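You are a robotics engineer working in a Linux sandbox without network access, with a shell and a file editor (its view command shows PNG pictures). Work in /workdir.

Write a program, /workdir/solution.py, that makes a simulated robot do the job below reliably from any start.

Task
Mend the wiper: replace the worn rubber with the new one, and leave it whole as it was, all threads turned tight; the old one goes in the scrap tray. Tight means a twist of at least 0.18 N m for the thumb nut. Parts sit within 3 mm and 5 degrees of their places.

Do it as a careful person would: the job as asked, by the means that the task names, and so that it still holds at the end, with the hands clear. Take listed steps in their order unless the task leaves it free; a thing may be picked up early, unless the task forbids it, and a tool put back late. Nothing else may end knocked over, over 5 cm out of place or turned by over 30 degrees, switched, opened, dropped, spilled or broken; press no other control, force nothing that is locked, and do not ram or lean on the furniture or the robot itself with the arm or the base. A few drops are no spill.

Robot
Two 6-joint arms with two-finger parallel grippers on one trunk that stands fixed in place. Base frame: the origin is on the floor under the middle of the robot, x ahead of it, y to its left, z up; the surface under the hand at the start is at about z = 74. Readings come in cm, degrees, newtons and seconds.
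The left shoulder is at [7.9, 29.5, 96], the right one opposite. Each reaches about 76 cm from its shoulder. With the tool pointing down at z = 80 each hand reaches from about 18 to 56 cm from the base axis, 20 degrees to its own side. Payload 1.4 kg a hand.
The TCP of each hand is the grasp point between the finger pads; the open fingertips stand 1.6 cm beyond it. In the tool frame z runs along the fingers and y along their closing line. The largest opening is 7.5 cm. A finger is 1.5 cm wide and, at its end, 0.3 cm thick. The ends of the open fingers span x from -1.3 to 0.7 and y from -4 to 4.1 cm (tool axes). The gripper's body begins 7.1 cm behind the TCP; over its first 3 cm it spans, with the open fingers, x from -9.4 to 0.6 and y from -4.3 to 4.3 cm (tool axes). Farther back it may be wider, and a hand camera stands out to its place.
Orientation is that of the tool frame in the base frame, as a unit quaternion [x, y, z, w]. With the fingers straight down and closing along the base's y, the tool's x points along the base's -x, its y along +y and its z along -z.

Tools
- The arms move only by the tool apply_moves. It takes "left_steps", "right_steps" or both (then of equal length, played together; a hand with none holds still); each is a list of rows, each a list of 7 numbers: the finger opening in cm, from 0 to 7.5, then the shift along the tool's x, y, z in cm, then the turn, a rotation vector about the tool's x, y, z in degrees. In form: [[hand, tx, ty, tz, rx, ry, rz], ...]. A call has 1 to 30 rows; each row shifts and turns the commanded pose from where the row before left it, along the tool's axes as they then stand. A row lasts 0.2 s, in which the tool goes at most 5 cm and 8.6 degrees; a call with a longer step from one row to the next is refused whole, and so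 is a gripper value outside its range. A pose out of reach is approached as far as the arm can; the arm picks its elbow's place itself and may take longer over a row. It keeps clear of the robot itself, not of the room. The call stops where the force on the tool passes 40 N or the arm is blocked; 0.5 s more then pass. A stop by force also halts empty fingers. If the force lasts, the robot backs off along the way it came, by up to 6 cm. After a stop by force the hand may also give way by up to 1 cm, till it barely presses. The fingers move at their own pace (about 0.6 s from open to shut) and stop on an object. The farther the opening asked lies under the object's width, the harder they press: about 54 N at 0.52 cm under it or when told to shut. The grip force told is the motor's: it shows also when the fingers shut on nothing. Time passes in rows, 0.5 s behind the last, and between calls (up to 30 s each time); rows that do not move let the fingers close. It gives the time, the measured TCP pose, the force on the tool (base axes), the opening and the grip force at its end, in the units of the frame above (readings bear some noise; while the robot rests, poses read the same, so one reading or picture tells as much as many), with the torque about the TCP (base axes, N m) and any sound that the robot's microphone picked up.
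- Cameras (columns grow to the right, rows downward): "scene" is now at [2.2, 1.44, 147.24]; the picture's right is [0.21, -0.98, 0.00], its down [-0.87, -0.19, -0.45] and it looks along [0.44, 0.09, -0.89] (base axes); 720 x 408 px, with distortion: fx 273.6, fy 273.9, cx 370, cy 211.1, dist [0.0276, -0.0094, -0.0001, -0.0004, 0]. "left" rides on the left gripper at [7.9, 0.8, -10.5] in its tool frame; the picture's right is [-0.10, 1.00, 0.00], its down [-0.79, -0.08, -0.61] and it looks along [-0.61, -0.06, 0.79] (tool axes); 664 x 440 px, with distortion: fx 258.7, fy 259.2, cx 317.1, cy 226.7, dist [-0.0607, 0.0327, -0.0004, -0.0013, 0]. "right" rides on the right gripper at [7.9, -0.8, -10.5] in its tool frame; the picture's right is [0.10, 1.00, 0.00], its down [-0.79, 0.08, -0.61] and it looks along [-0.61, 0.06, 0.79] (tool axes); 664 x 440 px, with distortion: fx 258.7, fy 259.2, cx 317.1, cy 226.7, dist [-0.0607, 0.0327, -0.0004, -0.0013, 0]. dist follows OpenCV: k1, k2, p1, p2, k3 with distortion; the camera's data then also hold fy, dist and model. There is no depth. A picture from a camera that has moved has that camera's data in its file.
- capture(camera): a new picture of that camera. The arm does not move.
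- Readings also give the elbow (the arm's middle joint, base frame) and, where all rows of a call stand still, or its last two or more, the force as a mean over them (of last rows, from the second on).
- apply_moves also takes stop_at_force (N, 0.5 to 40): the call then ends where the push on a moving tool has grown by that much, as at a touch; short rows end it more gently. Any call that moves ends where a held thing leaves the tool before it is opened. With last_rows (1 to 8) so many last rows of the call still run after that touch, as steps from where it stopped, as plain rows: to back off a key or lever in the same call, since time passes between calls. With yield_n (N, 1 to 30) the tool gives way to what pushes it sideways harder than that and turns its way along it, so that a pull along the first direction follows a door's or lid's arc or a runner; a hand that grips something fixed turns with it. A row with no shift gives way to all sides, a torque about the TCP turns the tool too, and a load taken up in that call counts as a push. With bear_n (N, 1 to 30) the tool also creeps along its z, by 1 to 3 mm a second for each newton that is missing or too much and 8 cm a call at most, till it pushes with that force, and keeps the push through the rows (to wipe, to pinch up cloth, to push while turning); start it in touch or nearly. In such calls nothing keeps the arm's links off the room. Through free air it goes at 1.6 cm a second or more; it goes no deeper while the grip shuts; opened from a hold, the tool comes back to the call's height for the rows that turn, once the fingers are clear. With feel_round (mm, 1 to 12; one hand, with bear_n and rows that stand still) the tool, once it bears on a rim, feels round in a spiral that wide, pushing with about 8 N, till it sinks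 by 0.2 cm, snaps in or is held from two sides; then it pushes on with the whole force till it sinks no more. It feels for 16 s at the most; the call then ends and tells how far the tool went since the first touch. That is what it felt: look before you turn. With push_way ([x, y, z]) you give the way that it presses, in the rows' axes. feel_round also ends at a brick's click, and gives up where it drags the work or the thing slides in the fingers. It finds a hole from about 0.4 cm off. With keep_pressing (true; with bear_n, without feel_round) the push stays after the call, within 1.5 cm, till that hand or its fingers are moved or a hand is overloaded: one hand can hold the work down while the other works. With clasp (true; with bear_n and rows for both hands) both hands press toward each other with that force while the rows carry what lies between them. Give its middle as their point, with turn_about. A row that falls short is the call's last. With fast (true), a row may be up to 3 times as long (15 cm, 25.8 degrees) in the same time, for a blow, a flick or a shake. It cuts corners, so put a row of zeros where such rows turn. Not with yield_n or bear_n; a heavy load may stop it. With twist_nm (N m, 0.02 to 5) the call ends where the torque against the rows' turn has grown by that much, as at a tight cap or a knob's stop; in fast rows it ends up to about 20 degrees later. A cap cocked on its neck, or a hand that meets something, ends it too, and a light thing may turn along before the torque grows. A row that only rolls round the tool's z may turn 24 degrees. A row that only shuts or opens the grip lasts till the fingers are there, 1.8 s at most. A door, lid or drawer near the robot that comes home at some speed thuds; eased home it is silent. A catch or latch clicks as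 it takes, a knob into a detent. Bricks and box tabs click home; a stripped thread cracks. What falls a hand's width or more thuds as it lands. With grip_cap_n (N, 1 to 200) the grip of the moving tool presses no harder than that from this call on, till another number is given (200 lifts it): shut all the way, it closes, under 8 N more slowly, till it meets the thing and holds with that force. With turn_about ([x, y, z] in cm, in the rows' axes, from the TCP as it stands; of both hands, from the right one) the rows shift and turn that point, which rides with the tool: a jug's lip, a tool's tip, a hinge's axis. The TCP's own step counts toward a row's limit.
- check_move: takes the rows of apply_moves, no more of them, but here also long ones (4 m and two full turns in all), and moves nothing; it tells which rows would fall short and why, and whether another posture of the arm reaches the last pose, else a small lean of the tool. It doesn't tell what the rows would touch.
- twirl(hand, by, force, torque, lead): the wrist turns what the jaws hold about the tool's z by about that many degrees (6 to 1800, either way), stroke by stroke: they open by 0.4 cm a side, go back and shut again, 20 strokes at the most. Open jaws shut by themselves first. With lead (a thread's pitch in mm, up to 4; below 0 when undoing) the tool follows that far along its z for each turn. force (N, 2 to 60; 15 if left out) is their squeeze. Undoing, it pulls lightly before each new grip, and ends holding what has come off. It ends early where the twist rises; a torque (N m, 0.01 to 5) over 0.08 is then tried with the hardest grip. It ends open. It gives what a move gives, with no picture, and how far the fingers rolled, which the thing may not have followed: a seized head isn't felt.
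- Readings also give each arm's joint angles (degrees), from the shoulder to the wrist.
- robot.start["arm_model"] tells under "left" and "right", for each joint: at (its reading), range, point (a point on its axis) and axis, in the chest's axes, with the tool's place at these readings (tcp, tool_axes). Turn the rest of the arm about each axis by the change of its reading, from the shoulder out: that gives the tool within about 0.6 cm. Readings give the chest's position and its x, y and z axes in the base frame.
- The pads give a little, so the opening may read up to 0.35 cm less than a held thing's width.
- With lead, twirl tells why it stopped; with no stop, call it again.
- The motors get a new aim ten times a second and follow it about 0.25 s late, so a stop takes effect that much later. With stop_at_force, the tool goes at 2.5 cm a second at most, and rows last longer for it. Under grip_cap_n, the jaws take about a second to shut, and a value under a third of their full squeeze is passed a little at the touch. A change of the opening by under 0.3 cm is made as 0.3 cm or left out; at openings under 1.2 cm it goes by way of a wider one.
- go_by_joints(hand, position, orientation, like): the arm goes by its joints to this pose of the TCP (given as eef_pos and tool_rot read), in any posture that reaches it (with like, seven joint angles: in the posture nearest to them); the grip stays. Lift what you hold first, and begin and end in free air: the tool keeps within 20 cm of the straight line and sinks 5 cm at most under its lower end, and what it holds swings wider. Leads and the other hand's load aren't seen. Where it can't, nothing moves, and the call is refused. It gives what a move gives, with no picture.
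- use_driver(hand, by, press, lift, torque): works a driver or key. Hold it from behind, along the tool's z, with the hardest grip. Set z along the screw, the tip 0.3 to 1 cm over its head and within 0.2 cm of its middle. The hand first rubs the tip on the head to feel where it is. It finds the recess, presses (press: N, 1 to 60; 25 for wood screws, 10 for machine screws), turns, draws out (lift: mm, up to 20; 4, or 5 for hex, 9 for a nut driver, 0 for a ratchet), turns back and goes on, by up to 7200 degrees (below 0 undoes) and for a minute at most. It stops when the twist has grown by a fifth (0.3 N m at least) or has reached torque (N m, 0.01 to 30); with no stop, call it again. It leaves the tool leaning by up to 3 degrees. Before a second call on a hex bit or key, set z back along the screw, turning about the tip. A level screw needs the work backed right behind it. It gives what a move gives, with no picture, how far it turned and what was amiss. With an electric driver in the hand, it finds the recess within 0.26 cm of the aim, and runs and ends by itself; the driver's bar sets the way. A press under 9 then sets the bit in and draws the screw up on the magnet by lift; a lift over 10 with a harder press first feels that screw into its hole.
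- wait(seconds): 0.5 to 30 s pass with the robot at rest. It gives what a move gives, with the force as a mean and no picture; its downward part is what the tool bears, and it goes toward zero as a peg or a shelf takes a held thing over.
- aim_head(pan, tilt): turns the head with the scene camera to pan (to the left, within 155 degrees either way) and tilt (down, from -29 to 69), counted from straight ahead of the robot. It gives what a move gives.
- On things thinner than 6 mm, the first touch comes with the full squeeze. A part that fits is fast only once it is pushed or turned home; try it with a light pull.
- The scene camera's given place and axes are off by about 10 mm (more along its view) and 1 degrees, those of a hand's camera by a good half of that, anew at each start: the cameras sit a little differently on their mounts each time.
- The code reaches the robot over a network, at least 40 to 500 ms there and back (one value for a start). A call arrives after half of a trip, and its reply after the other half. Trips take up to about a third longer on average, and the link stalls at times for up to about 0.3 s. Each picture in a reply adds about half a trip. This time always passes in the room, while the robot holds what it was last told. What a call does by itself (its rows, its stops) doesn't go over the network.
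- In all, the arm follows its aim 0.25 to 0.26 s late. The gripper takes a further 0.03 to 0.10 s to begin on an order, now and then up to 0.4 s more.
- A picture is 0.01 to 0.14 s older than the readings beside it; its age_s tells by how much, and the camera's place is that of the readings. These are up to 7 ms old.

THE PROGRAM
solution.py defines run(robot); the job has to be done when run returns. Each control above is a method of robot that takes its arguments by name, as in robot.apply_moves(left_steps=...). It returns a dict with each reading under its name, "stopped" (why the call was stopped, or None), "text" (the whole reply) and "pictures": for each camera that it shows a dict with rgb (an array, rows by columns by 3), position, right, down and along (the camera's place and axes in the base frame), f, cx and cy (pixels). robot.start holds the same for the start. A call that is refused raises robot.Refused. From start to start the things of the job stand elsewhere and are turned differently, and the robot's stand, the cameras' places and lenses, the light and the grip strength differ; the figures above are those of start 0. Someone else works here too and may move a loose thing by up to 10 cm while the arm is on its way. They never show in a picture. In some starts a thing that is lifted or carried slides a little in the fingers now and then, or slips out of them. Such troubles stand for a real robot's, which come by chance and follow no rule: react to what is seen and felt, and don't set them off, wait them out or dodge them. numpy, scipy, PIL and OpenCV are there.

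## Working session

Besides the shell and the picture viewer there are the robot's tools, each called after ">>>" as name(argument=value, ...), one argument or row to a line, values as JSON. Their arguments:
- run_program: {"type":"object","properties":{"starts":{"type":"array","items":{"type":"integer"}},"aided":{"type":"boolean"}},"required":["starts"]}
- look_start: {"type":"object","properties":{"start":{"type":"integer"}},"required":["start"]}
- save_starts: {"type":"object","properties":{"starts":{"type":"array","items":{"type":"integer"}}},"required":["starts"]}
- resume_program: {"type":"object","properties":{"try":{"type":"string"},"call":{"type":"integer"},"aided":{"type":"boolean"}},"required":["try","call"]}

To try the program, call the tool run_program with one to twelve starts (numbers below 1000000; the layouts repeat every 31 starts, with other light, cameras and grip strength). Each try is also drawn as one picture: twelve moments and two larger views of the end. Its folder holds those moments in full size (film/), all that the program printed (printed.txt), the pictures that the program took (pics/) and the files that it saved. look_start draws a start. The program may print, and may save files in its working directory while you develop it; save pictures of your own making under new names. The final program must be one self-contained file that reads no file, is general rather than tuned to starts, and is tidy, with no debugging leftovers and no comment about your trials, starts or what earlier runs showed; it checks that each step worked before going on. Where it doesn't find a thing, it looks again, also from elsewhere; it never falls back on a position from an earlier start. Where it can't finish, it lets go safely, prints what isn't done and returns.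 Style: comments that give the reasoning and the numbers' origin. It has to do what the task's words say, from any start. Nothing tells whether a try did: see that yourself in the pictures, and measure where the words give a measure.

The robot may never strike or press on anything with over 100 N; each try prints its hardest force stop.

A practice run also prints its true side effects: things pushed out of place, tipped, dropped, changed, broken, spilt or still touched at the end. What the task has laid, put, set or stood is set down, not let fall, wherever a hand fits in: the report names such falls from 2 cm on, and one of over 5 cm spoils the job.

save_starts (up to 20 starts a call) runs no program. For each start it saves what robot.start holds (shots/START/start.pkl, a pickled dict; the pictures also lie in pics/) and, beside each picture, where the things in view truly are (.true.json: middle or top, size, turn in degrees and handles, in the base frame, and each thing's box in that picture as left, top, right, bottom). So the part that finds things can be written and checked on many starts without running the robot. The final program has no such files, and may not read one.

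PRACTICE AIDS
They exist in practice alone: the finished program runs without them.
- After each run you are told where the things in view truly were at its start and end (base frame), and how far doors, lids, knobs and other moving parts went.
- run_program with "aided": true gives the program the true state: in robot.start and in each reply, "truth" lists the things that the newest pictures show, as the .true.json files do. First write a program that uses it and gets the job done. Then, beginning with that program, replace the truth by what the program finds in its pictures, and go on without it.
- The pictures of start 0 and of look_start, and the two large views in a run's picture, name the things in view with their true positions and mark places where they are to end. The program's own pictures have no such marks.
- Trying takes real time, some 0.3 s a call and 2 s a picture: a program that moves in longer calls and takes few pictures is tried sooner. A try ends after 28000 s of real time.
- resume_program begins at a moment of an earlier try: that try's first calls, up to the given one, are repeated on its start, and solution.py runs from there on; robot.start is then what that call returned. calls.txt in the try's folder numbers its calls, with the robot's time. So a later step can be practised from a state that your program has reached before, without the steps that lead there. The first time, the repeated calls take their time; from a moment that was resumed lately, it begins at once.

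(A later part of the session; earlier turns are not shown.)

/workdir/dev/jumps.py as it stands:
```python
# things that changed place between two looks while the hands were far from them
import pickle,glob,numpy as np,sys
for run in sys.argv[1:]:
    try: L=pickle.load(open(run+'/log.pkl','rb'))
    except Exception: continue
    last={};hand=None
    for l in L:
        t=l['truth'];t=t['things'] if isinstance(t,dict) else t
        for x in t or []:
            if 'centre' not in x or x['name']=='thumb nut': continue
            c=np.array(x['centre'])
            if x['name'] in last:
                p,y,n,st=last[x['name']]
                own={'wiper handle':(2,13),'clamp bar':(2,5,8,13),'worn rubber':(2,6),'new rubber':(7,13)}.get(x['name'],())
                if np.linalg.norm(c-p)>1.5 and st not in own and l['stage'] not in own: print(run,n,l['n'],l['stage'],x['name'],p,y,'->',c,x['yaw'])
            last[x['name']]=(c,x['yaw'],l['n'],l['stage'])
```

>>> run_program(
  starts=[6,13,14,15,16,17,19,20,22,23,24,25],
  aided=true,
)

```text
start 6: the program ran to its end; ended at 494 s after 310 calls; force stops 0; side effects: none; picture: runs/055_start6/film.png
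truly, at the start (base frame, cm): wiper handle middle [43.3, -11.6, 75.8], turned -111.0 degrees; new rubber middle [47.4, -31.6, 75.0], turned -6.0 degrees; clamp bar middle [40.5, -10.5, 76.0], turned -111.0 degrees; thumb nut middle [42.7, -5.0, 77.2], turned -111.0 degrees; thumb nut middle [38.3, -16.1, 77.2], turned -111.0 degrees; worn rubber middle [39.6, -10.2, 75.0], turned -111.0 degrees; scrap top [58.7, 14.1, 74.4], turned -84.0 degrees; spare rubber board middle [57.8, -34.9, 74.3], turned -92.0 degrees; scrap tray middle [58.7, 14.1, 75.1], turned -84.0 degrees
truly, at the end (base frame, cm): wiper handle middle [35.0, 0.0, 75.8], turned -90.0 degrees; new rubber middle [47.4, -31.6, 75.0], turned -6.0 degrees; clamp bar middle [32.0, 0.0, 76.0], turned -90.0 degrees; thumb nut middle [32.0, 6.0, 77.2], turned -90.0 degrees; thumb nut middle [34.2, -4.5, 76.2], turned -74.0 degrees; worn rubber middle [31.0, 0.0, 75.0], turned -90.0 degrees; scrap top [58.7, 14.1, 74.4], turned -84.0 degrees; spare rubber board middle [57.8, -34.9, 74.3], turned -92.0 degrees; scrap tray middle [58.7, 14.1, 75.1], turned -84.0 degrees
GAVE UP 3 the right hand has missed its nut

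start 13: the program ran to its end; ended at 1191 s after 734 calls; force stops 0; side effects: none; picture: runs/055_start13/film.png
truly, at the start (base frame, cm): wiper handle middle [53.2, -5.5, 75.8], turned -59.0 degrees; new rubber middle [55.9, -23.7, 75.0], turned -177.0 degrees; clamp bar middle [50.6, -7.1, 76.0], turned -59.0 degrees; thumb nut middle [47.5, -1.9, 77.2], turned -59.0 degrees; thumb nut middle [53.6, -12.2, 77.2], turned -59.0 degrees; worn rubber middle [49.8, -7.5, 75.0], turned -59.0 degrees; scrap top [52.9, 24.5, 74.4], turned -109.0 degrees; scrap tray middle [52.9, 24.5, 75.1], turned -109.0 degrees; spare rubber board middle [54.5, -27.5, 74.3], turned -90.0 degrees
truly, at the end (base frame, cm): wiper handle middle [36.2, -0.2, 75.8], turned -88.0 degrees; new rubber middle [32.2, -0.2, 75.0], turned -88.0 degrees; clamp bar middle [33.2, -0.3, 76.0], turned -88.0 degrees; thumb nut middle [28.2, 17.6, 74.7], turned -97.0 degrees; thumb nut middle [35.6, -6.5, 75.9], turned -96.0 degrees; worn rubber middle [52.7, 24.6, 74.8], turned -20.0 degrees; scrap top [52.9, 24.5, 74.4], turned -109.0 degrees; spare rubber board middle [54.5, -27.5, 74.3], turned -90.0 degrees; scrap tray middle [52.9, 24.5, 75.1], turned -109.0 degrees
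GAVE UP 9 the right hand has missed its nut

start 14: the program ran to its end; ended at 1264 s after 748 calls; force stops 0; side effects: none; picture: runs/055_start14/film.png
truly, at the start (base frame, cm): wiper handle middle [49.0, 11.4, 75.8], turned -108.0 degrees; new rubber middle [64.1, -14.4, 75.0], turned -117.0 degrees; clamp bar middle [46.2, 12.3, 76.0], turned -108.0 degrees; thumb nut middle [48.0, 18.0, 77.2], turned -108.0 degrees; thumb nut middle [44.3, 6.6, 77.2], turned -108.0 degrees; worn rubber middle [45.3, 12.6, 75.0], turned -108.0 degrees; scrap top [56.1, 31.0, 74.4], turned -92.0 degrees; scrap tray middle [56.1, 31.0, 75.1], turned -92.0 degrees; spare rubber board middle [56.2, -19.8, 74.3], turned -98.0 degrees
truly, at the end (base frame, cm): wiper handle middle [48.4, 10.8, 75.8], turned -107.0 degrees; new rubber middle [44.6, 12.1, 75.0], turned -107.0 degrees; clamp bar middle [45.6, 11.6, 76.0], turned -107.0 degrees; thumb nut middle [47.3, 17.4, 77.2], turned -102.0 degrees; thumb nut middle [43.8, 6.0, 77.2], turned -98.0 degrees; worn rubber middle [55.9, 31.0, 74.8], turned -3.0 degrees; scrap top [56.2, 31.0, 74.4], turned -92.0 degrees; scrap tray middle [56.2, 31.0, 75.1], turned -92.0 degrees; spare rubber board middle [56.2, -19.8, 74.3], turned -98.0 degrees

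start 15: the program ran to its end; ended at 1205 s after 703 calls; force stops 0; side effects: none; picture: runs/055_start15/film.png
truly, at the start (base frame, cm): wiper handle middle [43.0, -7.3, 75.8], turned -46.0 degrees; new rubber middle [53.9, -39.3, 75.0], turned 133.0 degrees; clamp bar middle [40.9, -9.4, 76.0], turned -46.0 degrees; thumb nut middle [36.7, -5.1, 77.2], turned -46.0 degrees; thumb nut middle [45.0, -13.7, 77.2], turned -46.0 degrees; worn rubber middle [40.2, -10.1, 75.0], turned -46.0 degrees; scrap top [54.0, 14.8, 74.4], turned -88.0 degrees; spare rubber board middle [51.2, -34.3, 74.3], turned -78.0 degrees; scrap tray middle [54.0, 14.8, 75.1], turned -88.0 degrees
truly, at the end (base frame, cm): wiper handle middle [42.7, -6.9, 75.8], turned -48.0 degrees; new rubber middle [39.7, -9.4, 75.0], turned -48.0 degrees; clamp bar middle [40.5, -8.9, 76.0], turned -47.0 degrees; thumb nut middle [36.4, -4.4, 77.2], turned -50.0 degrees; thumb nut middle [44.5, -13.3, 77.2], turned -44.0 degrees; worn rubber middle [53.9, 14.8, 74.8], turned 1.0 degrees; scrap top [54.0, 14.8, 74.4], turned -88.0 degrees; spare rubber board middle [51.2, -34.3, 74.3], turned -78.0 degrees; scrap tray middle [54.0, 14.8, 75.1], turned -88.0 degrees

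start 16: the program ran to its end; ended at 1337 s after 701 calls; force stops 0; side effects: none; picture: runs/055_start16/film.png
truly, at the start (base frame, cm): wiper handle middle [39.4, -7.0, 75.8], turned -85.0 degrees; new rubber middle [60.0, -29.5, 75.0], turned 74.0 degrees; clamp bar middle [36.4, -7.3, 76.0], turned -85.0 degrees; thumb nut middle [35.9, -1.3, 77.2], turned -85.0 degrees; thumb nut middle [36.9, -13.2, 77.2], turned -85.0 degrees; worn rubber middle [35.5, -7.3, 75.0], turned -85.0 degrees; scrap top [53.7, 14.9, 74.4], turned -86.0 degrees; scrap tray middle [53.7, 14.9, 75.1], turned -86.0 degrees; spare rubber board middle [54.0, -33.2, 74.3], turned -90.0 degrees
truly, at the end (base frame, cm): wiper handle middle [39.2, -7.1, 75.8], turned -86.0 degrees; new rubber middle [35.3, -7.3, 75.0], turned -86.0 degrees; clamp bar middle [36.3, -7.4, 76.0], turned -86.0 degrees; thumb nut middle [35.8, -1.3, 77.2], turned -85.0 degrees; thumb nut middle [36.6, -13.3, 77.2], turned -86.0 degrees; worn rubber middle [53.7, 14.7, 74.8], turned 3.0 degrees; scrap top [53.8, 14.9, 74.4], turned -86.0 degrees; spare rubber board middle [54.0, -33.2, 74.3], turned -90.0 degrees; scrap tray middle [53.8, 14.9, 75.1], turned -86.0 degrees

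start 17: the program ran to its end; ended at 1158 s after 696 calls; force stops 0; side effects: none; picture: runs/055_start17/film.png
truly, at the start (base frame, cm): wiper handle middle [40.3, -3.2, 75.8], turned -85.0 degrees; new rubber middle [51.1, -27.5, 75.0], turned -1.0 degrees; clamp bar middle [37.3, -3.5, 76.0], turned -85.0 degrees; thumb nut middle [36.8, 2.5, 77.2], turned -85.0 degrees; thumb nut middle [37.8, -9.4, 77.2], turned -85.0 degrees; worn rubber middle [36.4, -3.5, 75.0], turned -85.0 degrees; scrap top [53.9, 19.9, 74.4], turned -96.0 degrees; spare rubber board middle [50.9, -25.9, 74.3], turned -91.0 degrees; scrap tray middle [53.9, 19.9, 75.1], turned -96.0 degrees
truly, at the end (base frame, cm): wiper handle middle [39.8, -2.7, 75.8], turned -85.0 degrees; new rubber middle [35.9, -2.9, 75.0], turned -85.0 degrees; clamp bar middle [36.8, -3.0, 76.0], turned -85.0 degrees; thumb nut middle [36.3, 3.0, 77.2], turned -91.0 degrees; thumb nut middle [37.3, -8.9, 77.2], turned -94.0 degrees; worn rubber middle [53.9, 19.7, 74.8], turned -6.0 degrees; scrap top [53.9, 19.9, 74.4], turned -96.0 degrees; spare rubber board middle [50.9, -25.9, 74.3], turned -91.0 degrees; scrap tray middle [53.9, 19.9, 75.1], turned -96.0 degrees

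start 19: the program ran to its end; ended at 994 s after 584 calls; force stops 0; side effects: none; picture: runs/055_start19/film.png
truly, at the start (base frame, cm): wiper handle middle [42.6, -1.8, 75.8], turned -123.0 degrees; new rubber middle [46.1, -21.2, 75.0], turned 7.0 degrees; clamp bar middle [40.1, -0.1, 76.0], turned -123.0 degrees; thumb nut middle [43.4, 4.9, 77.2], turned -123.0 degrees; thumb nut middle [36.9, -5.2, 77.2], turned -123.0 degrees; worn rubber middle [39.3, 0.4, 75.0], turned -123.0 degrees; scrap top [51.8, 25.0, 74.4], turned -110.0 degrees; scrap tray middle [51.8, 25.0, 75.1], turned -110.0 degrees; spare rubber board middle [53.1, -24.9, 74.3], turned -95.0 degrees
truly, at the end (base frame, cm): wiper handle middle [33.7, 0.1, 75.8], turned -95.0 degrees; new rubber middle [29.8, 0.5, 75.0], turned -95.0 degrees; clamp bar middle [30.6, 0.3, 76.0], turned -95.0 degrees; thumb nut middle [20.1, 11.4, 74.7], turned -96.0 degrees; thumb nut middle [30.2, -5.6, 77.2], turned -76.0 degrees; worn rubber middle [52.1, 25.0, 74.8], turned -21.0 degrees; scrap top [51.8, 25.0, 74.4], turned -110.0 degrees; scrap tray middle [51.8, 25.0, 75.1], turned -110.0 degrees; spare rubber board middle [53.1, -24.9, 74.3], turned -95.0 degrees
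GAVE UP 10 the left arm is stopped on its way

start 20: the program ran to its end; ended at 1396 s after 772 calls; force stops 0; side effects: none; picture: runs/055_start20/film.png
truly, at the start (base frame, cm): wiper handle middle [41.4, -2.6, 75.8], turned -102.0 degrees; new rubber middle [51.4, -33.2, 75.0], turned -86.0 degrees; clamp bar middle [38.4, -2.0, 76.0], turned -102.0 degrees; thumb nut middle [39.7, 3.9, 77.2], turned -102.0 degrees; thumb nut middle [37.2, -7.9, 77.2], turned -102.0 degrees; worn rubber middle [37.5, -1.8, 75.0], turned -102.0 degrees; scrap top [54.0, 25.4, 74.4], turned -100.0 degrees; scrap tray middle [54.0, 25.4, 75.1], turned -100.0 degrees; spare rubber board middle [54.4, -28.7, 74.3], turned -90.0 degrees
truly, at the end (base frame, cm): wiper handle middle [41.2, -2.1, 75.8], turned -101.0 degrees; new rubber middle [37.4, -1.2, 75.0], turned -101.0 degrees; clamp bar middle [38.2, -1.6, 76.0], turned -101.0 degrees; thumb nut middle [39.4, 4.4, 77.2], turned -117.0 degrees; thumb nut middle [37.1, -7.4, 77.2], turned 81.0 degrees; worn rubber middle [54.0, 25.5, 74.8], turned -10.0 degrees; scrap top [54.0, 25.4, 74.4], turned -100.0 degrees; spare rubber board middle [54.4, -28.7, 74.3], turned -90.0 degrees; scrap tray middle [54.0, 25.4, 75.1], turned -100.0 degrees

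start 22: the program ran to its end; ended at 1097 s after 657 calls; force stops 0; side effects: none; picture: runs/055_start22/film.png
truly, at the start (base frame, cm): wiper handle middle [45.3, -3.0, 75.8], turned -130.0 degrees; new rubber middle [51.8, -27.0, 75.0], turned -171.0 degrees; clamp bar middle [43.0, -1.1, 76.0], turned -130.0 degrees; thumb nut middle [46.9, 3.5, 77.2], turned -130.0 degrees; thumb nut middle [39.1, -5.7, 77.2], turned -130.0 degrees; worn rubber middle [42.3, -0.5, 75.0], turned -130.0 degrees; scrap top [51.7, 24.9, 74.4], turned -97.0 degrees; scrap tray middle [51.7, 24.9, 75.1], turned -97.0 degrees; spare rubber board middle [53.0, -24.9, 74.3], turned -83.0 degrees
truly, at the end (base frame, cm): wiper handle middle [44.8, -2.6, 75.8], turned -128.0 degrees; new rubber middle [41.7, -0.2, 75.0], turned -128.0 degrees; clamp bar middle [42.4, -0.9, 76.0], turned -128.0 degrees; thumb nut middle [46.1, 3.9, 77.2], turned -134.0 degrees; thumb nut middle [38.7, -5.5, 77.2], turned -131.0 degrees; worn rubber middle [51.9, 24.7, 74.8], turned -7.0 degrees; scrap top [51.7, 24.9, 74.4], turned -97.0 degrees; scrap tray middle [51.7, 24.9, 75.1], turned -97.0 degrees; spare rubber board middle [53.0, -24.9, 74.3], turned -83.0 degrees

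start 23: the program ran to its end; ended at 1412 s after 740 calls; force stops 0; side effects: none; picture: runs/055_start23/film.png
truly, at the start (base frame, cm): wiper handle middle [46.6, 0.1, 75.8], turned -38.0 degrees; new rubber middle [56.9, -23.8, 75.0], turned 1.0 degrees; clamp bar middle [44.7, -2.2, 76.0], turned -38.0 degrees; thumb nut middle [40.0, 1.5, 77.2], turned -38.0 degrees; thumb nut middle [49.5, -5.9, 77.2], turned -38.0 degrees; worn rubber middle [44.1, -3.0, 75.0], turned -38.0 degrees; scrap top [58.6, 24.4, 74.4], turned -72.0 degrees; spare rubber board middle [58.3, -24.4, 74.3], turned -74.0 degrees; scrap tray middle [58.6, 24.4, 75.1], turned -72.0 degrees
truly, at the end (base frame, cm): wiper handle middle [45.2, 0.2, 75.8], turned -41.0 degrees; new rubber middle [42.5, -2.7, 75.0], turned -41.0 degrees; clamp bar middle [43.2, -2.1, 76.0], turned -41.0 degrees; thumb nut middle [38.7, 1.9, 77.2], turned -38.0 degrees; thumb nut middle [47.7, -6.0, 77.2], turned -54.0 degrees; worn rubber middle [58.4, 25.8, 74.8], turned 14.0 degrees; scrap top [58.3, 26.1, 74.4], turned -75.0 degrees; scrap tray middle [58.3, 26.1, 75.1], turned -75.0 degrees; spare rubber board middle [58.3, -24.4, 74.3], turned -74.0 degrees

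start 24: the program ran to its end; ended at 1504 s after 844 calls; force stops 0; side effects: none; picture: runs/055_start24/film.png
truly, at the start (base frame, cm): wiper handle middle [52.0, 10.9, 75.8], turned -80.0 degrees; new rubber middle [50.8, -17.9, 75.0], turned -102.0 degrees; clamp bar middle [49.1, 10.4, 76.0], turned -80.0 degrees; thumb nut middle [48.1, 16.3, 77.2], turned -80.0 degrees; thumb nut middle [50.1, 4.5, 77.2], turned -80.0 degrees; worn rubber middle [48.1, 10.2, 75.0], turned -80.0 degrees; scrap top [52.0, 34.7, 74.4], turned -100.0 degrees; scrap tray middle [52.0, 34.7, 75.1], turned -100.0 degrees; spare rubber board middle [53.8, -18.6, 74.3], turned -91.0 degrees
truly, at the end (base frame, cm): wiper handle middle [51.9, 10.5, 75.8], turned -81.0 degrees; new rubber middle [48.0, 10.0, 75.0], turned -81.0 degrees; clamp bar middle [48.9, 10.0, 76.0], turned 99.0 degrees; thumb nut middle [48.0, 16.0, 77.2], turned -91.0 degrees; thumb nut middle [49.8, 4.2, 77.2], turned -89.0 degrees; worn rubber middle [52.1, 34.8, 74.8], turned -10.0 degrees; scrap top [52.0, 34.7, 74.4], turned -100.0 degrees; scrap tray middle [52.0, 34.7, 75.1], turned -100.0 degrees; spare rubber board middle [53.7, -18.6, 74.3], turned -91.0 degrees

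start 25: the program ran to its end; ended at 1374 s after 638 calls; force stops 0; side effects: none; picture: runs/055_start25/film.png
truly, at the start (base frame, cm): wiper handle middle [50.2, -9.3, 75.8], turned -124.0 degrees; new rubber middle [53.0, -34.7, 75.0], turned 60.0 degrees; clamp bar middle [47.7, -7.6, 76.0], turned -124.0 degrees; thumb nut middle [51.0, -2.6, 77.2], turned -124.0 degrees; thumb nut middle [44.3, -12.6, 77.2], turned -124.0 degrees; worn rubber middle [46.9, -7.1, 75.0], turned -124.0 degrees; scrap tray middle [63.5, 15.1, 75.1], turned -79.0 degrees
truly, at the end (base frame, cm): wiper handle middle [49.6, -9.0, 75.8], turned -122.0 degrees; new rubber middle [46.3, -6.8, 75.0], turned -122.0 degrees; clamp bar middle [47.1, -7.5, 76.0], turned -122.0 degrees; thumb nut middle [50.3, -2.3, 77.2], turned -102.0 degrees; thumb nut middle [43.9, -12.5, 77.2], turned -106.0 degrees; worn rubber middle [64.9, 15.6, 74.8], turned 11.0 degrees; scrap top [63.6, 15.2, 74.4], turned -79.0 degrees; spare rubber board middle [60.3, -39.9, 74.3], turned -109.0 degrees
```

```bash
cd /workdir; for d in runs/055_*; do echo "--- $d pecks $(grep -c peck $d/notes.txt) lifts $(grep -c lifted $d/notes.txt)"; grep -E "TROUBLE|DROPPED|GAVE|   >" $d/notes.txt | cut -c1-170 | head -14; done; python3 dev/jumps.py runs/055_*
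```

```text
--- runs/055_start13 pecks 13 lifts 3
146|270 TROUBLE Stuck('the wiper is no longer where it was') take:1189 < slide_wiper:1426 < bring_wiper:1455 < find_wiper:1462 < learn_work_place:1467 < take_off_nut:1588
159|294 TROUBLE Stuck('the right hand has missed the wiper') take:1198 < slide_wiper:1426 < bring_wiper:1455 < find_wiper:1462 < learn_work_place:1467 < take_off_nut:1588
171|320 TROUBLE Stuck('the wiper is no longer where it was') take:1189 < slide_wiper:1426 < bring_wiper:1455 < find_wiper:1462 < learn_work_place:1467 < take_off_nut:1588
181|338 TROUBLE Stuck('the wiper is no longer where it was') take:1189 < slide_wiper:1426 < bring_wiper:1455 < find_wiper:1462 < learn_work_place:1467 < take_off_nut:1588
192|363 TROUBLE Stuck('the wiper is no longer where it was') take:1189 < slide_wiper:1426 < bring_wiper:1455 < find_wiper:1462 < learn_work_place:1467 < take_off_nut:1588
   > 445 apply_moves stopped in row 5 (left hand): the held thing left the tool; the commanded pose is now the measured one
445|775 TROUBLE Stuck('the left hand is stopped or has lost the clamp bar') play:807 < ease:836 < follow:862 < glide:865 < travel:1032 < carry:1247 < look_past:1645 < see
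445|775 DROPPED clamp bar 0.0 [32.13 30.25 77.48]
638|1039 TROUBLE Stuck('the wiper has shifted under the hand') grip_nut:1503 < fit_nut:1717 < <lambda>:1359
658|1072 TROUBLE Stuck('the right hand has missed its nut') grip_nut:1507 < fit_nut:1717 < <lambda>:1359
679|1104 TROUBLE Stuck('the right hand has missed its nut') grip_nut:1507 < fit_nut:1717 < <lambda>:1359
689|1119 TROUBLE Stuck('the wiper has shifted under the hand') grip_nut:1503 < fit_nut:1717 < <lambda>:1359
709|1151 TROUBLE Stuck('the right hand has missed its nut') grip_nut:1507 < fit_nut:1717 < <lambda>:1359
730|1183 TROUBLE Stuck('the right hand has missed its nut') grip_nut:1507 < fit_nut:1717 < <lambda>:1359
--- runs/055_start14 pecks 19 lifts 2
--- runs/055_start15 pecks 13 lifts 2
--- runs/055_start16 pecks 12 lifts 2
--- runs/055_start17 pecks 11 lifts 2
--- runs/055_start19 pecks 9 lifts 2
546|944 TROUBLE Stuck('the thumb nut is no longer where it was') take:1189 < pick_up:1314 < start_nut:1700 < fit_nut:1715 < <lambda>:1359
   > 553 apply_moves left hand out of reach, approached as far as the arm can: row 3 (row 3: the arm would meet the robot's body; short by 0.7 cm and 0.0 degrees)
553|954 TROUBLE Stuck('the left arm is stopped on its way') travel:1036 < take:1183 < pick_up:1314 < start_nut:1700 < fit_nut:1715 < <lambda>:1359
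   > 560 apply_moves left hand out of reach, approached as far as the arm can: row 3 (row 3: the arm would meet the robot's body; short by 0.3 cm and 0.0 degrees)
560|963 TROUBLE Stuck('the left arm is stopped on its way') travel:1036 < take:1183 < pick_up:1314 < start_nut:1700 < fit_nut:1715 < <lambda>:1359
   > 567 apply_moves left hand out of reach, approached as far as the arm can: row 2 (row 2: the arm would meet the robot's body; short by 0.6 cm and 0.0 degrees)
567|971 TROUBLE Stuck('the left arm is stopped on its way') travel:1036 < take:1183 < pick_up:1314 < start_nut:1700 < fit_nut:1715 < <lambda>:1359
   > 574 apply_moves left hand out of reach, approached as far as the arm can: row 2 (row 2: the arm would meet the robot's body; short by 0.6 cm and 0.0 degrees)
574|980 TROUBLE Stuck('the left arm is stopped on its way') travel:1036 < take:1183 < pick_up:1314 < start_nut:1700 < fit_nut:1715 < <lambda>:1359
   > 581 apply_moves left hand out of reach, approached as far as the arm can: row 3 (row 3: the arm would meet the robot's body; short by 0.3 cm and 0.0 degrees)
581|989 TROUBLE Stuck('the left arm is stopped on its way') travel:1036 < take:1183 < pick_up:1314 < start_nut:1700 < fit_nut:1715 < <lambda>:1359
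581|989 GAVE UP
--- runs/055_start20 pecks 15 lifts 3
595|1082 TROUBLE Stuck('the thumb nut is no longer where it was') take:1189 < pick_up:1314 < start_nut:1700 < fit_nut:1715 < <lambda>:1359
--- runs/055_start22 pecks 9 lifts 2
--- runs/055_start23 pecks 9 lifts 2
294|574 TROUBLE Stuck('the worn rubber does not lie in the tray') scrap_worn_rubber:1636
314|612 TROUBLE Stuck('the left hand has missed the worn rubber') take:1198 < pick_up_for:1300 < scrap_worn_rubber:1629
--- runs/055_start24 pecks 10 lifts 2
   > 351 apply_moves stopped in row 10 (left hand): the held thing left the tool; the commanded pose is now the measured one
351|658 TROUBLE Stuck('the left hand is stopped or has lost the clamp bar') play:807 < ease:836 < follow:862 < travel:1033 < carry:1247 < look_past:1645 < seek_studs:1667
351|658 DROPPED clamp bar 0.0 [27.79  9.01 77.39]
--- runs/055_start25 pecks 9 lifts 2
--- runs/055_start6 pecks 0 lifts 1
126|214 TROUBLE Stuck('the right hand has missed its nut') grip_nut:1507 < remove_nut:1526 < take_off_nut:1589 < <lambda>:1359
163|270 TROUBLE Stuck('the right hand has missed its nut') grip_nut:1507 < remove_nut:1526 < take_off_nut:1589 < <lambda>:1359
198|324 TROUBLE Stuck('the right hand has missed its nut') grip_nut:1507 < remove_nut:1526 < take_off_nut:1589 < <lambda>:1359
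233|377 TROUBLE Stuck('the right hand has missed its nut') grip_nut:1507 < remove_nut:1526 < take_off_nut:1589 < <lambda>:1359
269|431 TROUBLE Stuck('the right hand has missed its nut') grip_nut:1507 < remove_nut:1526 < take_off_nut:1589 < <lambda>:1359
306|487 TROUBLE Stuck('the right hand has missed its nut') grip_nut:1507 < remove_nut:1526 < take_off_nut:1589 < <lambda>:1359
306|487 GAVE UP
runs/055_start13 122 127 3 wiper handle [36.9 -1.2 75.8] -87.0 -> [34.5 -0.7 75.8] -63.0
runs/055_start13 122 127 3 clamp bar [33.9 -1.3 76. ] -87.0 -> [31.8 -2.1 76. ] -63.0
runs/055_start13 122 127 3 worn rubber [32.9 -1.4 75. ] -87.0 -> [31.  -2.6 75. ] -63.0
runs/055_start13 202 210 4 wiper handle [34.5 -0.7 75.8] -63.0 -> [36.2 -0.7 75.8] -88.0
runs/055_start13 202 210 4 clamp bar [31.8 -2.1 76. ] -63.0 -> [33.2 -0.8 76. ] -88.0
runs/055_start13 202 210 4 worn rubber [31.  -2.6 75. ] -63.0 -> [32.3 -0.8 75. ] -88.0
runs/055_start20 127 132 3 wiper handle [36.7 -0.9 75.8] -92.0 -> [34.2 -0.2 75.8] -68.0
runs/055_start20 127 132 3 clamp bar [33.7 -0.8 76. ] -92.0 -> [31.4 -1.3 76. ] -68.0
runs/055_start20 127 132 3 worn rubber [32.7 -0.8 75. ] -92.0 -> [30.6 -1.7 75. ] -68.0
runs/055_start20 153 164 4 wiper handle [34.2 -0.2 75.8] -68.0 -> [35.8 -0.5 75.8] -90.0
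runs/055_start20 153 164 4 clamp bar [31.4 -1.3 76. ] -68.0 -> [32.8 -0.5 76. ] -90.0
runs/055_start20 153 164 4 worn rubber [30.6 -1.7 75. ] -68.0 -> [31.9 -0.5 75. ] -90.0
runs/055_start24 594 624 9 wiper handle [31.8  0.8 75.8] -66.0 -> [26.5 -1.1 75.8] -13.0
runs/055_start24 594 624 9 new rubber [28.2 -0.7 75. ] -66.0 -> [25.5 -4.9 75. ] -13.0
runs/055_start24 594 624 9 clamp bar [29.1 -0.5 76. ] 114.0 -> [25.9 -4.1 76. ] 167.0
runs/055_start24 650 658 10 wiper handle [26.7 -0.8 75.8] -15.0 -> [33.9 -0.3 75.8] -89.0
runs/055_start24 650 658 10 new rubber [25.5 -4.6 75. ] -15.0 -> [30.  -0.3 75. ] -88.0
runs/055_start24 650 658 10 clamp bar [25.9 -3.8 76. ] 165.0 -> [30.9 -0.4 76. ] 92.0
```

```bash
cd /workdir && wc -l src/*.py && ls runs | tail -30
```

```text
  103 src/p0_geometry.py
  247 src/p1_camera.py
  295 src/p2_things.py
  309 src/p3_arm.py
  379 src/p4_job.py
  432 src/p5_job.py
 1765 total
051_start21
051_start3
052_start0
052_start1
052_start11
052_start12
052_start2
052_start3
052_start4
052_start5
052_start6
052_start7
052_start8
052_start9
053_start2
053_start5
054_start2
054_start5
055_start13
055_start14
055_start15
055_start16
055_start17
055_start19
055_start20
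055_start22
055_start23
055_start24
055_start25
055_start6
```

```bash
cd /workdir && cat src/p5_job.py
```

```text
# ---------------------------------------------------------------------------------------------
# The job
# ---------------------------------------------------------------------------------------------

STROKE = 105        # a stroke rolls from -105 to 105; the last joint ends at 118
PITCH = 0.1         # of the studs' thread
THREAD = 6 * 360 + 30   # a nut comes free six turns from its seat; the fingers slip a little
NUT_GRIP = 2.1      # TCP over a nut's foot: the fingertips then stay 0.5 cm over the bar
NUT_OPEN = 4.4
TIGHT = 0.33        # the 0.18 N m asked for, and the 0.15 that friction adds to a reading at most
ATTEMPTS = 6        # at each step

# Tolerances of a landing on the studs. The holes find them from 1 mm off.
ON_STUDS, ON_STUD = (0.04, 0.04, 0.2, 1, 0.6, 0.25), (0.03, 0.03, 0.2, 1, 1, 8)


class Job(Bench):
    def __init__(self, robot):
        super().__init__(robot)
        self.first_place = self.work_place = self.measurer = None

    def steps(self):
        def for_nuts(text, step):
            return [(text.format(self.arm_for(u).name), lambda u=u: step(u)) for u in STUDS[::-1]]

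        return [("find the things", self.get_ready),
                ("look at the wiper", self.measure_wiper),
                ("bring the wiper near", self.bring_wiper),
                *for_nuts("take off the {} nut", self.take_off_nut),
                ("take off the clamp bar", self.take_off_bar),
                ("put the worn rubber in the scrap tray", self.scrap_worn_rubber),
                ("fit the new rubber", lambda: self.fit_strip(self.right, self.new)),
                ("fit the clamp bar", lambda: self.fit_strip(self.left, self.bar)),
                *for_nuts("screw on the {} nut", self.fit_nut),
                *for_nuts("make sure that the {} nut is tight", self.check_nut),
                ("put the wiper back in its place", self.return_wiper)]

    def arm_for(self, u):
        """At the work place the wiper's x points to the robot's right."""
        return self.left if u < 0 else self.right

    # --- getting ready ---

    def get_ready(self):
        for arm in self.arms:
            self.park(arm)
            fits = [fit_mount(arm.picture(), arm.mount, arm.width)]
            for yaw in (60, -30):       # dark things behind the fingers hide their outline
                if fits[-1][1] < 0.88:
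                    arm.move(down(arm.pose[:3, 3], yaw * arm.side))
                    arm.parked = False
                    fits.append(fit_mount(arm.picture(), arm.mount, arm.width))
            mount, share = max(fits, key=lambda fit: fit[1])
            if share < SEEN:
                raise Stuck(f"the {arm.name} hand's camera does not make out its fingers")
            arm.mount = mount
            note('mount', np.array([f[1] for f in fits]))
        self.survey(self.wiper, self.tray, self.new, self.board)

    def plan_slide(self, goal):
        """An arm, a grasp on the grip and a way that slide the wiper to the goal past the others."""
        start = self.wiper.pose
        change, swing = goal[:3, 3] - start[:3, 3], wrap(yaw_of(goal) - yaw_of(start))
        ways = [[lying(start[:3, 3] + s * change + [0, bend * np.sin(np.pi * s), 0],
                       yaw_of(start) + s ** early * swing) for s in np.linspace(0, 1, 21)]
                for early, bend in itertools.product((1, 0.4, 2.5), (0, -4, 4))]
        way = min(ways, key=lambda w: np.maximum(0, 1.5 - clearance(WHOLE, w, self.others(self.wiper))).sum())
        arms = self.nearest_arms(max(start[:3, 3], goal[:3, 3], key=lambda p: p[0]))

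        def suits(arm, grasp, elbow):
            poses = [pose @ grasp for pose in way[::4]]
            poses = [raised(poses[0], 6), *poses, raised(poses[-1], 6)]
            return all(arm.reaches(T, elbow) for T in poses) and \
                np.abs(np.diff([arm.posture(T)[ROLL] for T in poses])).max() < 90

        choices = itertools.product(ELBOWS, grasps(GRIP, 1.1, 12, 6), arms)
        return self.one_of(((arm, grasp, way) for elbow, grasp, arm in choices if suits(arm, grasp, elbow)),
                           "the wiper is out of reach")

    def slide_wiper(self, goal):
        """Slide it to a pose given as the arm that measured it first sees it."""
        for _ in range(4):
            self.find(self.measurer, self.wiper)
            error = gap(self.wiper.pose, goal)
            note('slid', error)
            truth('wiper h', 'scrap t', 'spare', 'new')
            if np.linalg.norm(error[:2]) < 2 and abs(error[5]) < 10:
                return
            arm, grasp, way = self.plan_slide(goal)
            note('slide', arm.name, to_vector(grasp))
            self.take(arm, self.wiper, grasp, GRIP, ROUGH, 30)
            # The two arms see it up to 4 cm apart; with more, it has been moved and needs a new way.
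            offset = gap(way[0], self.wiper.pose)[:3]
            if np.linalg.norm(offset) < 4.5:
                arm.follow([shift(*offset) @ pose @ inverse(arm.held) for pose in way[1:]])
                self.wiper.pose = levelled(arm.pose @ arm.held)
            self.let_go(arm)
        raise Stuck("the wiper does not slide to its place")

    def measure_wiper(self):
        """Learn where the wiper lies, and by that the errors of the nearer arm and of the head."""
        told = self.wiper.middle
        arm = self.measurer = self.nearest_arms(told)[0]
        self.find(arm, self.wiper, LOOSE)
        poses = [self.viewpoint(arm, self.wiper.middle, 19, swing) for swing in (-45, 45, 0)]
        self.calibrate(arm, [T for T in poses if T is not None])
        self.first_place = self.wiper.pose
        # The hand sees better than the head, unless the wiper has been moved since.
        error = (self.wiper.middle - told) * [1, 1, 0]
        note('head error', error)
        if np.linalg.norm(error) < 4:
            self.head_error = error
            self.table_edge += error[0]
            for thing in self.others(self.wiper):
                thing.pose = shift(*error) @ thing.pose

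    def bring_wiper(self):
        """Slide the wiper to where both hands can work on it with the fingers straight down."""
        self.work_place = self.free_place(self.wiper, (31, 0), -90, 2.0)
        self.slide_wiper(self.work_place)

    def find_wiper(self, arm, spread=FAIR):
        """Look at the wiper, and bring it back if it has left the work place."""
        self.find(arm, self.wiper, spread)
        error = gap(self.wiper.pose, self.work_place)
        if np.linalg.norm(error[:2]) > 4 or abs(error[5]) > 15:
            self.bring_wiper()
            self.find(arm, self.wiper, spread)

    def learn_work_place(self, arm, u):
        """Calibrate the arm in the postures that it will work in."""
        self.find_wiper(arm, LOOSE)
        poses = []
        for x, z, roll, pitch in ((u, 12, 0, 10), (u, 7, -100, 0), (u, 7, -35, 0), (u, 7, 35, 0),
                                  (u, 7, 100, 0), (0, 8, 50, -12), (0, 8, -50, -12), (0, 7, -40, 0)):
            p = apply(levelled(self.wiper.pose), (x, 0, z))
            poses.append(down(p, arm.yaw_at_roll(p, roll, pitch), pitch))
        self.calibrate(arm, poses)

    def track_wiper(self, arm, view=None, top=0.0):
        """Follow the small shifts that the work gives the wiper, which lies `top` over the table."""
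        self.wiper.pose = raised(self.wiper.laid(self.wiper.pose), top)
        if not self.sight(arm, self.wiper, CLOSE, view):
            raise Stuck(f"the {arm.name} hand has lost sight of the wiper")
        self.wiper.pose = levelled(self.wiper.pose)

    # --- turning nuts ---

    def stroke_ends(self, arm, u):
        p = apply(self.wiper.pose, (u, 0, 5))
        return sorted(arm.yaw_at_roll(p, roll) for roll in (-STROKE, STROKE))

    def grip_nut(self, arm, u, end, force):
        """Take the nut on its stud, at the first (0) or second (1) end of a stroke.
        Returns the tool's pose as it ought to be."""
        def on_nut():
            height = BAR[1, 2] + self.wiper.nuts[u] + NUT_GRIP
            return down(apply(self.wiper.pose, (u, 0, height)), self.stroke_ends(arm, u)[end])

        arm.open(NUT_OPEN)
        if not arm.anchored or np.linalg.norm(gap(arm.pose, on_nut())[:3]) > 1:
            self.travel(self.use(arm), raised(on_nut(), 3))
            self.track_wiper(arm)
        arm.follow(arm.way(arm.q, on_nut(), 0.5, 15))
        self.track_wiper(arm)
        goal = on_nut()
        if np.linalg.norm(gap(arm.pose, goal)[:3]) > 1:
            raise Stuck("the wiper has shifted under the hand")
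        arm.settle(goal, (0.12, 0.12, 0.15, 1.2, 1.2, 5))
        arm.grip(force)
        if abs(arm.width - 2.4) > 0.3:
            raise Stuck(f"the {arm.name} hand has missed its nut")
        return goal

    def turn_nut(self, arm, u, start, angle, press, rest=True):
        """From the tool's pose `start` turn the held nut (above 0 undoes), rising or sinking
        with its thread. Returns the pose that the tool ought to have then."""
        axis, n = self.wiper.pose @ shift(u), int(np.ceil(abs(angle) / 11))
        poses = [axis @ turn(z=a) @ shift(z=PITCH * a / 360) @ inverse(axis) @ start
                 for a in angle * np.arange(1, n + 1) / n]
        arm.follow(poses, press, rest)
        self.wiper.nuts[u] = PITCH / 360 * np.clip(self.wiper.nuts[u] * 360 / PITCH + angle, 0, THREAD)
        return poses[-1]

    def remove_nut(self, arm, u):
        """Unscrew the nut to the end of its thread and lift it off. It is turned on only if it
        does not come, for a free nut may jam on the stud and swing the whole wiper round."""
        for _ in range(30):
            # Breaking it loose takes a firm grip, and a push that holds the wiper on the table.
            undone = self.wiper.nuts[u] * 360 / PITCH
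            start = self.grip_nut(arm, u, 0, 25 if undone else FULL_GRIP)
            angle = min(np.ptp(self.stroke_ends(arm, u)), max(THREAD - undone, 30))
            self.turn_nut(arm, u, start, angle, 2 if undone else 12)
            if undone + angle > THREAD - 10 and self.lift_nut(arm, u):
                return
        raise Stuck(f"the {arm.name} nut does not come free")

    def lift_nut(self, arm, u):
        """Try to lift the nut clear of the stud. If it is not free, the hand stays down or the
        wiper comes along, and it is set down again."""
        before, tool, height = self.wiper.pose, arm.pose, self.wiper.nuts.pop(u)
        arm.held = inverse(tool) @ before @ shift(u, 0, BAR[1, 2] + height)
        self.sight(arm, self.wiper, LOOSE, self.lift(arm, self.nuts[u], 1.2))
        note('lifted', (self.wiper.pose - before)[2] @ [u, 0, 0, 1], arm.pose[2, 3] - tool[2, 3])
        truth('wiper h', 'thumb')
        if (arm.pose - tool)[2, 3] - (self.wiper.pose - before)[2] @ [u, 0, 0, 1] > 0.6:
            self.wiper.pose = self.wiper.laid(self.wiper.pose)
            return True
        arm.glide(tool)
        self.wiper.pose, self.wiper.nuts[u], arm.load = before, height, None
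        return False

    def tighten(self, arm, u, most, stride):
        """Turn the nut by `most` degrees at the most. Returns whether it got tight.

        It goes by `stride` degrees till it is seated. Then its twist grows by 0.015 N m a degree,
        so it goes by 4. Sticking joints may fake one high reading, but not two running. Pressing
        with 12 N keeps the wiper from turning along.
        """
        while most > 0:
            pose, left = self.grip_nut(arm, u, 1, FULL_GRIP), np.ptp(self.stroke_ends(arm, u))
            twists = [TIGHT, 0]
            while left > 4 and min(twists[-2:]) < TIGHT:
                step = min(left, 4 if max(twists[-2:]) > TIGHT / 2 else stride)
                pose = self.turn_nut(arm, u, pose, -step, 12, rest=False)
                left, most = left - step, most - step
                twists.append(arm.twist)
            note('twists', np.array(twists[2:]), 'most %.0f w %.2f' % (most, arm.width))
            arm.relax()
            if min(twists[-2:]) >= TIGHT:
                self.wiper.nuts[u] = 0.0
                self.let_go(arm)
                return True
        return False

    # --- taking it apart ---

    def keep_aside(self, arm, thing):
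        """Lay the part down if it is held, and see to it that it lies flat and clear of the wiper."""
        for _ in range(3):
            if arm.load:
                self.lay_aside(arm)
            self.find(arm, thing)
            truth('wiper h', thing.name[:4])
            if not thing.fallen and clearance(thing.box, [thing.pose], [self.wiper])[0] > 1.5:
                return
            self.pick_up(arm, thing)
        raise Stuck(f"the {thing.name} does not stay where it is put")

    def take_off_nut(self, u):
        arm = self.arm_for(u)
        if u in self.wiper.nuts:
            self.learn_work_place(arm, u)
            self.remove_nut(arm, u)
        self.keep_aside(arm, self.nuts[u])

    def take_off_strip(self, arm, thing, grasp):
        self.wiper.pose = self.wiper.laid(self.wiper.pose)
        self.take(arm, self.wiper, grasp, thing.box, EXACT, spread=CLOSE)
        self.wiper.remove(thing)
        self.lift(arm, thing, STUD_TOP + 0.7 - thing.box[0, 2])

    def take_off_bar(self):
        arm = self.left
        if self.wiper.bar:
            self.find_wiper(arm)
            self.take_off_strip(arm, self.bar, raised(self.bar.fitting_grasp(arm), 0.2))
        self.keep_aside(arm, self.bar)

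    def tray_places(self):
        floor = self.tray.laid(self.tray.pose) @ shift(0, -RUBBER.mean(0)[1], TRAY_FLOOR - RUBBER[0, 2])
        return floor, self.worn.reversed(floor)

    def in_tray(self, arm):
        """Whether the worn rubber is seen to lie on the tray's floor, which ends 0.4 cm inside its rim."""
        self.find(arm, self.worn)
        if not self.sight(arm, self.tray):
            self.find(arm, self.tray)
        corners = apply(inverse(self.tray.pose) @ self.worn.pose, self.worn.corners)
        note('in tray', np.abs(corners).max(0))
        truth('wiper h', 'worn', 'scrap')
        return (np.abs(corners) < TRAY[1] + 0.2).all()

    def scrap_worn_rubber(self):
        arm = self.left
        if self.wiper.rubber is self.worn:
            self.find(arm, self.tray)
            self.find_wiper(arm)
            choices = grasps(RUBBER, RUBBER[0, 2] + 0.2, 0, 4)
            self.take_off_strip(arm, self.worn, self.choose_grasp(arm, self.wiper.pose, choices, self.tray_places()))
        elif self.in_tray(arm):
            return
        else:
            self.pick_up_for(arm, self.worn, self.tray_places())
        self.carry(arm, raised(self.reachable(arm, self.tray_places()), CARRY - TRAY_FLOOR))
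        if not self.sight(arm, self.tray, view=self.check_load(arm)):
            raise Stuck("the scrap tray is no longer where it was")
        self.put(arm, self.tray_places())
        if not self.in_tray(arm):
            self.worn.fallen = True
            raise Stuck("the worn rubber does not lie in the tray")

    # --- putting it together ---

    def look_past(self, arm, beside, top):
        """Hold the load at the pose `beside` in the wiper's frame, from where the camera sees
        both it and the studs. Errors of the arm and of the camera then cancel."""
        for _ in range(3):
            before = raised(self.wiper.laid(self.wiper.pose), top)
            self.carry(arm, before @ beside)
            arm.relax()
            self.track_wiper(arm, self.check_load(arm), top)
            if np.linalg.norm(gap(before, self.wiper.pose)[:2]) < 0.7:
                return
        raise Stuck("the wiper does not keep still")

    def seek_studs(self, arm, on_top, beside, within):
        """Land the load on the studs' tips (the pose `on_top` in the wiper's frame) until it sinks.

        A first landing well off the holes feels how high the tips are. The others spiral out
        from the aim, a little over 1 mm apart. Returns the pose at which it sank.
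        """
        def land(offset, top, within):
            goal = raised(self.wiper.laid(self.wiper.pose), top) @ shift(*offset) @ on_top
            if np.linalg.norm(gap(arm.pose @ arm.held, goal)[:2]) > 0.7:
                arm.glide(raised(goal, HOVER + 0.3) @ inverse(arm.held))
            n = SPY.n   #DEV
            rest = arm.land(arm.held, goal, within)
            note('peck', np.array(offset), '%.2f' % rest, SPY.n - n, to_vector(inverse(goal) @ arm.pose @ arm.held))
            return goal, rest

        self.look_past(arm, beside, 0.0)
        top = land((0.7, 0), 0.0, 2.5 * np.array(within))[1]
        for k in range(20):
            if k % 4 == 0:
                self.look_past(arm, beside, top)
            angle = np.radians(137.5 * k)
            goal, rest = land(0.065 * np.sqrt(k) * np.array([np.cos(angle), np.sin(angle)]), top, within)
            if rest < -0.24:
                return goal
            arm.nod(HOVER - rest)
        raise Stuck(f"the {arm.load.name} does not go on the studs")

    def fit_strip(self, arm, thing):
        if thing.fallen:
            self.keep_aside(arm, thing)
        self.find_wiper(arm)
        self.pick_up(arm, thing)
        rise = STUD_TOP - thing.box[0, 2]
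        beside = shift(-3 * arm.side, -thing.box[1, 1] - 3, rise + 1.1)
        seat = raised(self.seek_studs(arm, shift(z=rise), beside, ON_STUDS), -rise)
        arm.load = None         # the studs have it now
        self.wiper.add(thing)
        arm.glide(raised(seat, -0.3) @ inverse(arm.held), 0.25, rest=False)
        note('seated', gap(seat, arm.pose @ arm.held))
        self.let_go(arm)
        if not self.sight(arm, self.wiper) or abs(self.wiper.pose[2, 3] - TABLE) > 0.6:
            self.wiper.remove(thing)
            self.wiper.pose, thing.pose, thing.fallen = seat, seat, True
            raise Stuck(f"the {thing.name} has not gone down on the studs")
        truth('wiper h', thing.name[:4])

    def start_nut(self, arm, u):
        """Set the nut on its stud and give it the first stroke, which takes up the thread."""
        self.pick_up(arm, self.nuts[u])
        first, last = self.stroke_ends(arm, u)
        on_top = shift(u, 0, STUD_TOP) @ turn(z=last - yaw_of(self.wiper.pose))
        goal = self.seek_studs(arm, on_top, on_top @ shift(1.5, 0, 1.1), ON_STUD)
        self.wiper.nuts[u] = PITCH * THREAD / 360
        start = raised(goal, BAR[1, 2] + self.wiper.nuts[u] - STUD_TOP) @ inverse(arm.held)
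        arm.load = arm.held = None
        self.turn_nut(arm, u, start, first - last, 3)

    def fit_nut(self, u):
        arm = self.arm_for(u)
        if self.nuts[u].fallen:
            self.keep_aside(arm, self.nuts[u])
        self.find_wiper(arm)
        if u not in self.wiper.nuts:
            self.start_nut(arm, u)
        while self.wiper.nuts[u] > PITCH:       # whole strokes, up to the last turn
            self.turn_nut(arm, u, self.grip_nut(arm, u, 1, 25), -np.ptp(self.stroke_ends(arm, u)), 4)
        note('left %.0f' % (self.wiper.nuts[u] * 3600))
        if not self.tighten(arm, u, 3 * 360, 16):
            self.remove_nut(arm, u)
            raise Stuck(f"the {arm.name} nut has not taken up the thread")
        truth('wiper h', 'thumb')

    def check_nut(self, u):
        """Tightening one nut may have eased the other."""
        arm = self.arm_for(u)
        self.find_wiper(arm)
        if not self.tighten(arm, u, 360, 4):
            raise Stuck(f"the {arm.name} nut does not get tight")

    def return_wiper(self):
        self.slide_wiper(self.first_place)

    def do(self, step):
        """Attempt a step till it works. Each step starts from what is known of the things, so a
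        new attempt goes on where the last one broke off. Returns what went wrong, if it never did."""
        trouble = None
        for self.mishaps in range(ATTEMPTS):
            try:
                if trouble:
                    self.free_hands()
                step()
                return None
            except (Stuck, self.robot.Refused) as error:
                trouble = error
                note('TROUBLE', repr(error), where(error))
        return trouble

    def withdraw(self):
        self.free_hands()
        for arm in self.arms:
            self.park(arm)


def run(robot):
    job = Job(robot)
    steps = job.steps()
    for k, (text, step) in enumerate(steps):
        trouble = job.do(step)
        if trouble:
            print(f"Stopped, because {trouble}. Not done:", "; ".join(text for text, _ in steps[k:]))
            break
    else:
        print("The wiper is mended, and the worn rubber lies in the scrap tray.")
    job.do(job.withdraw)
```

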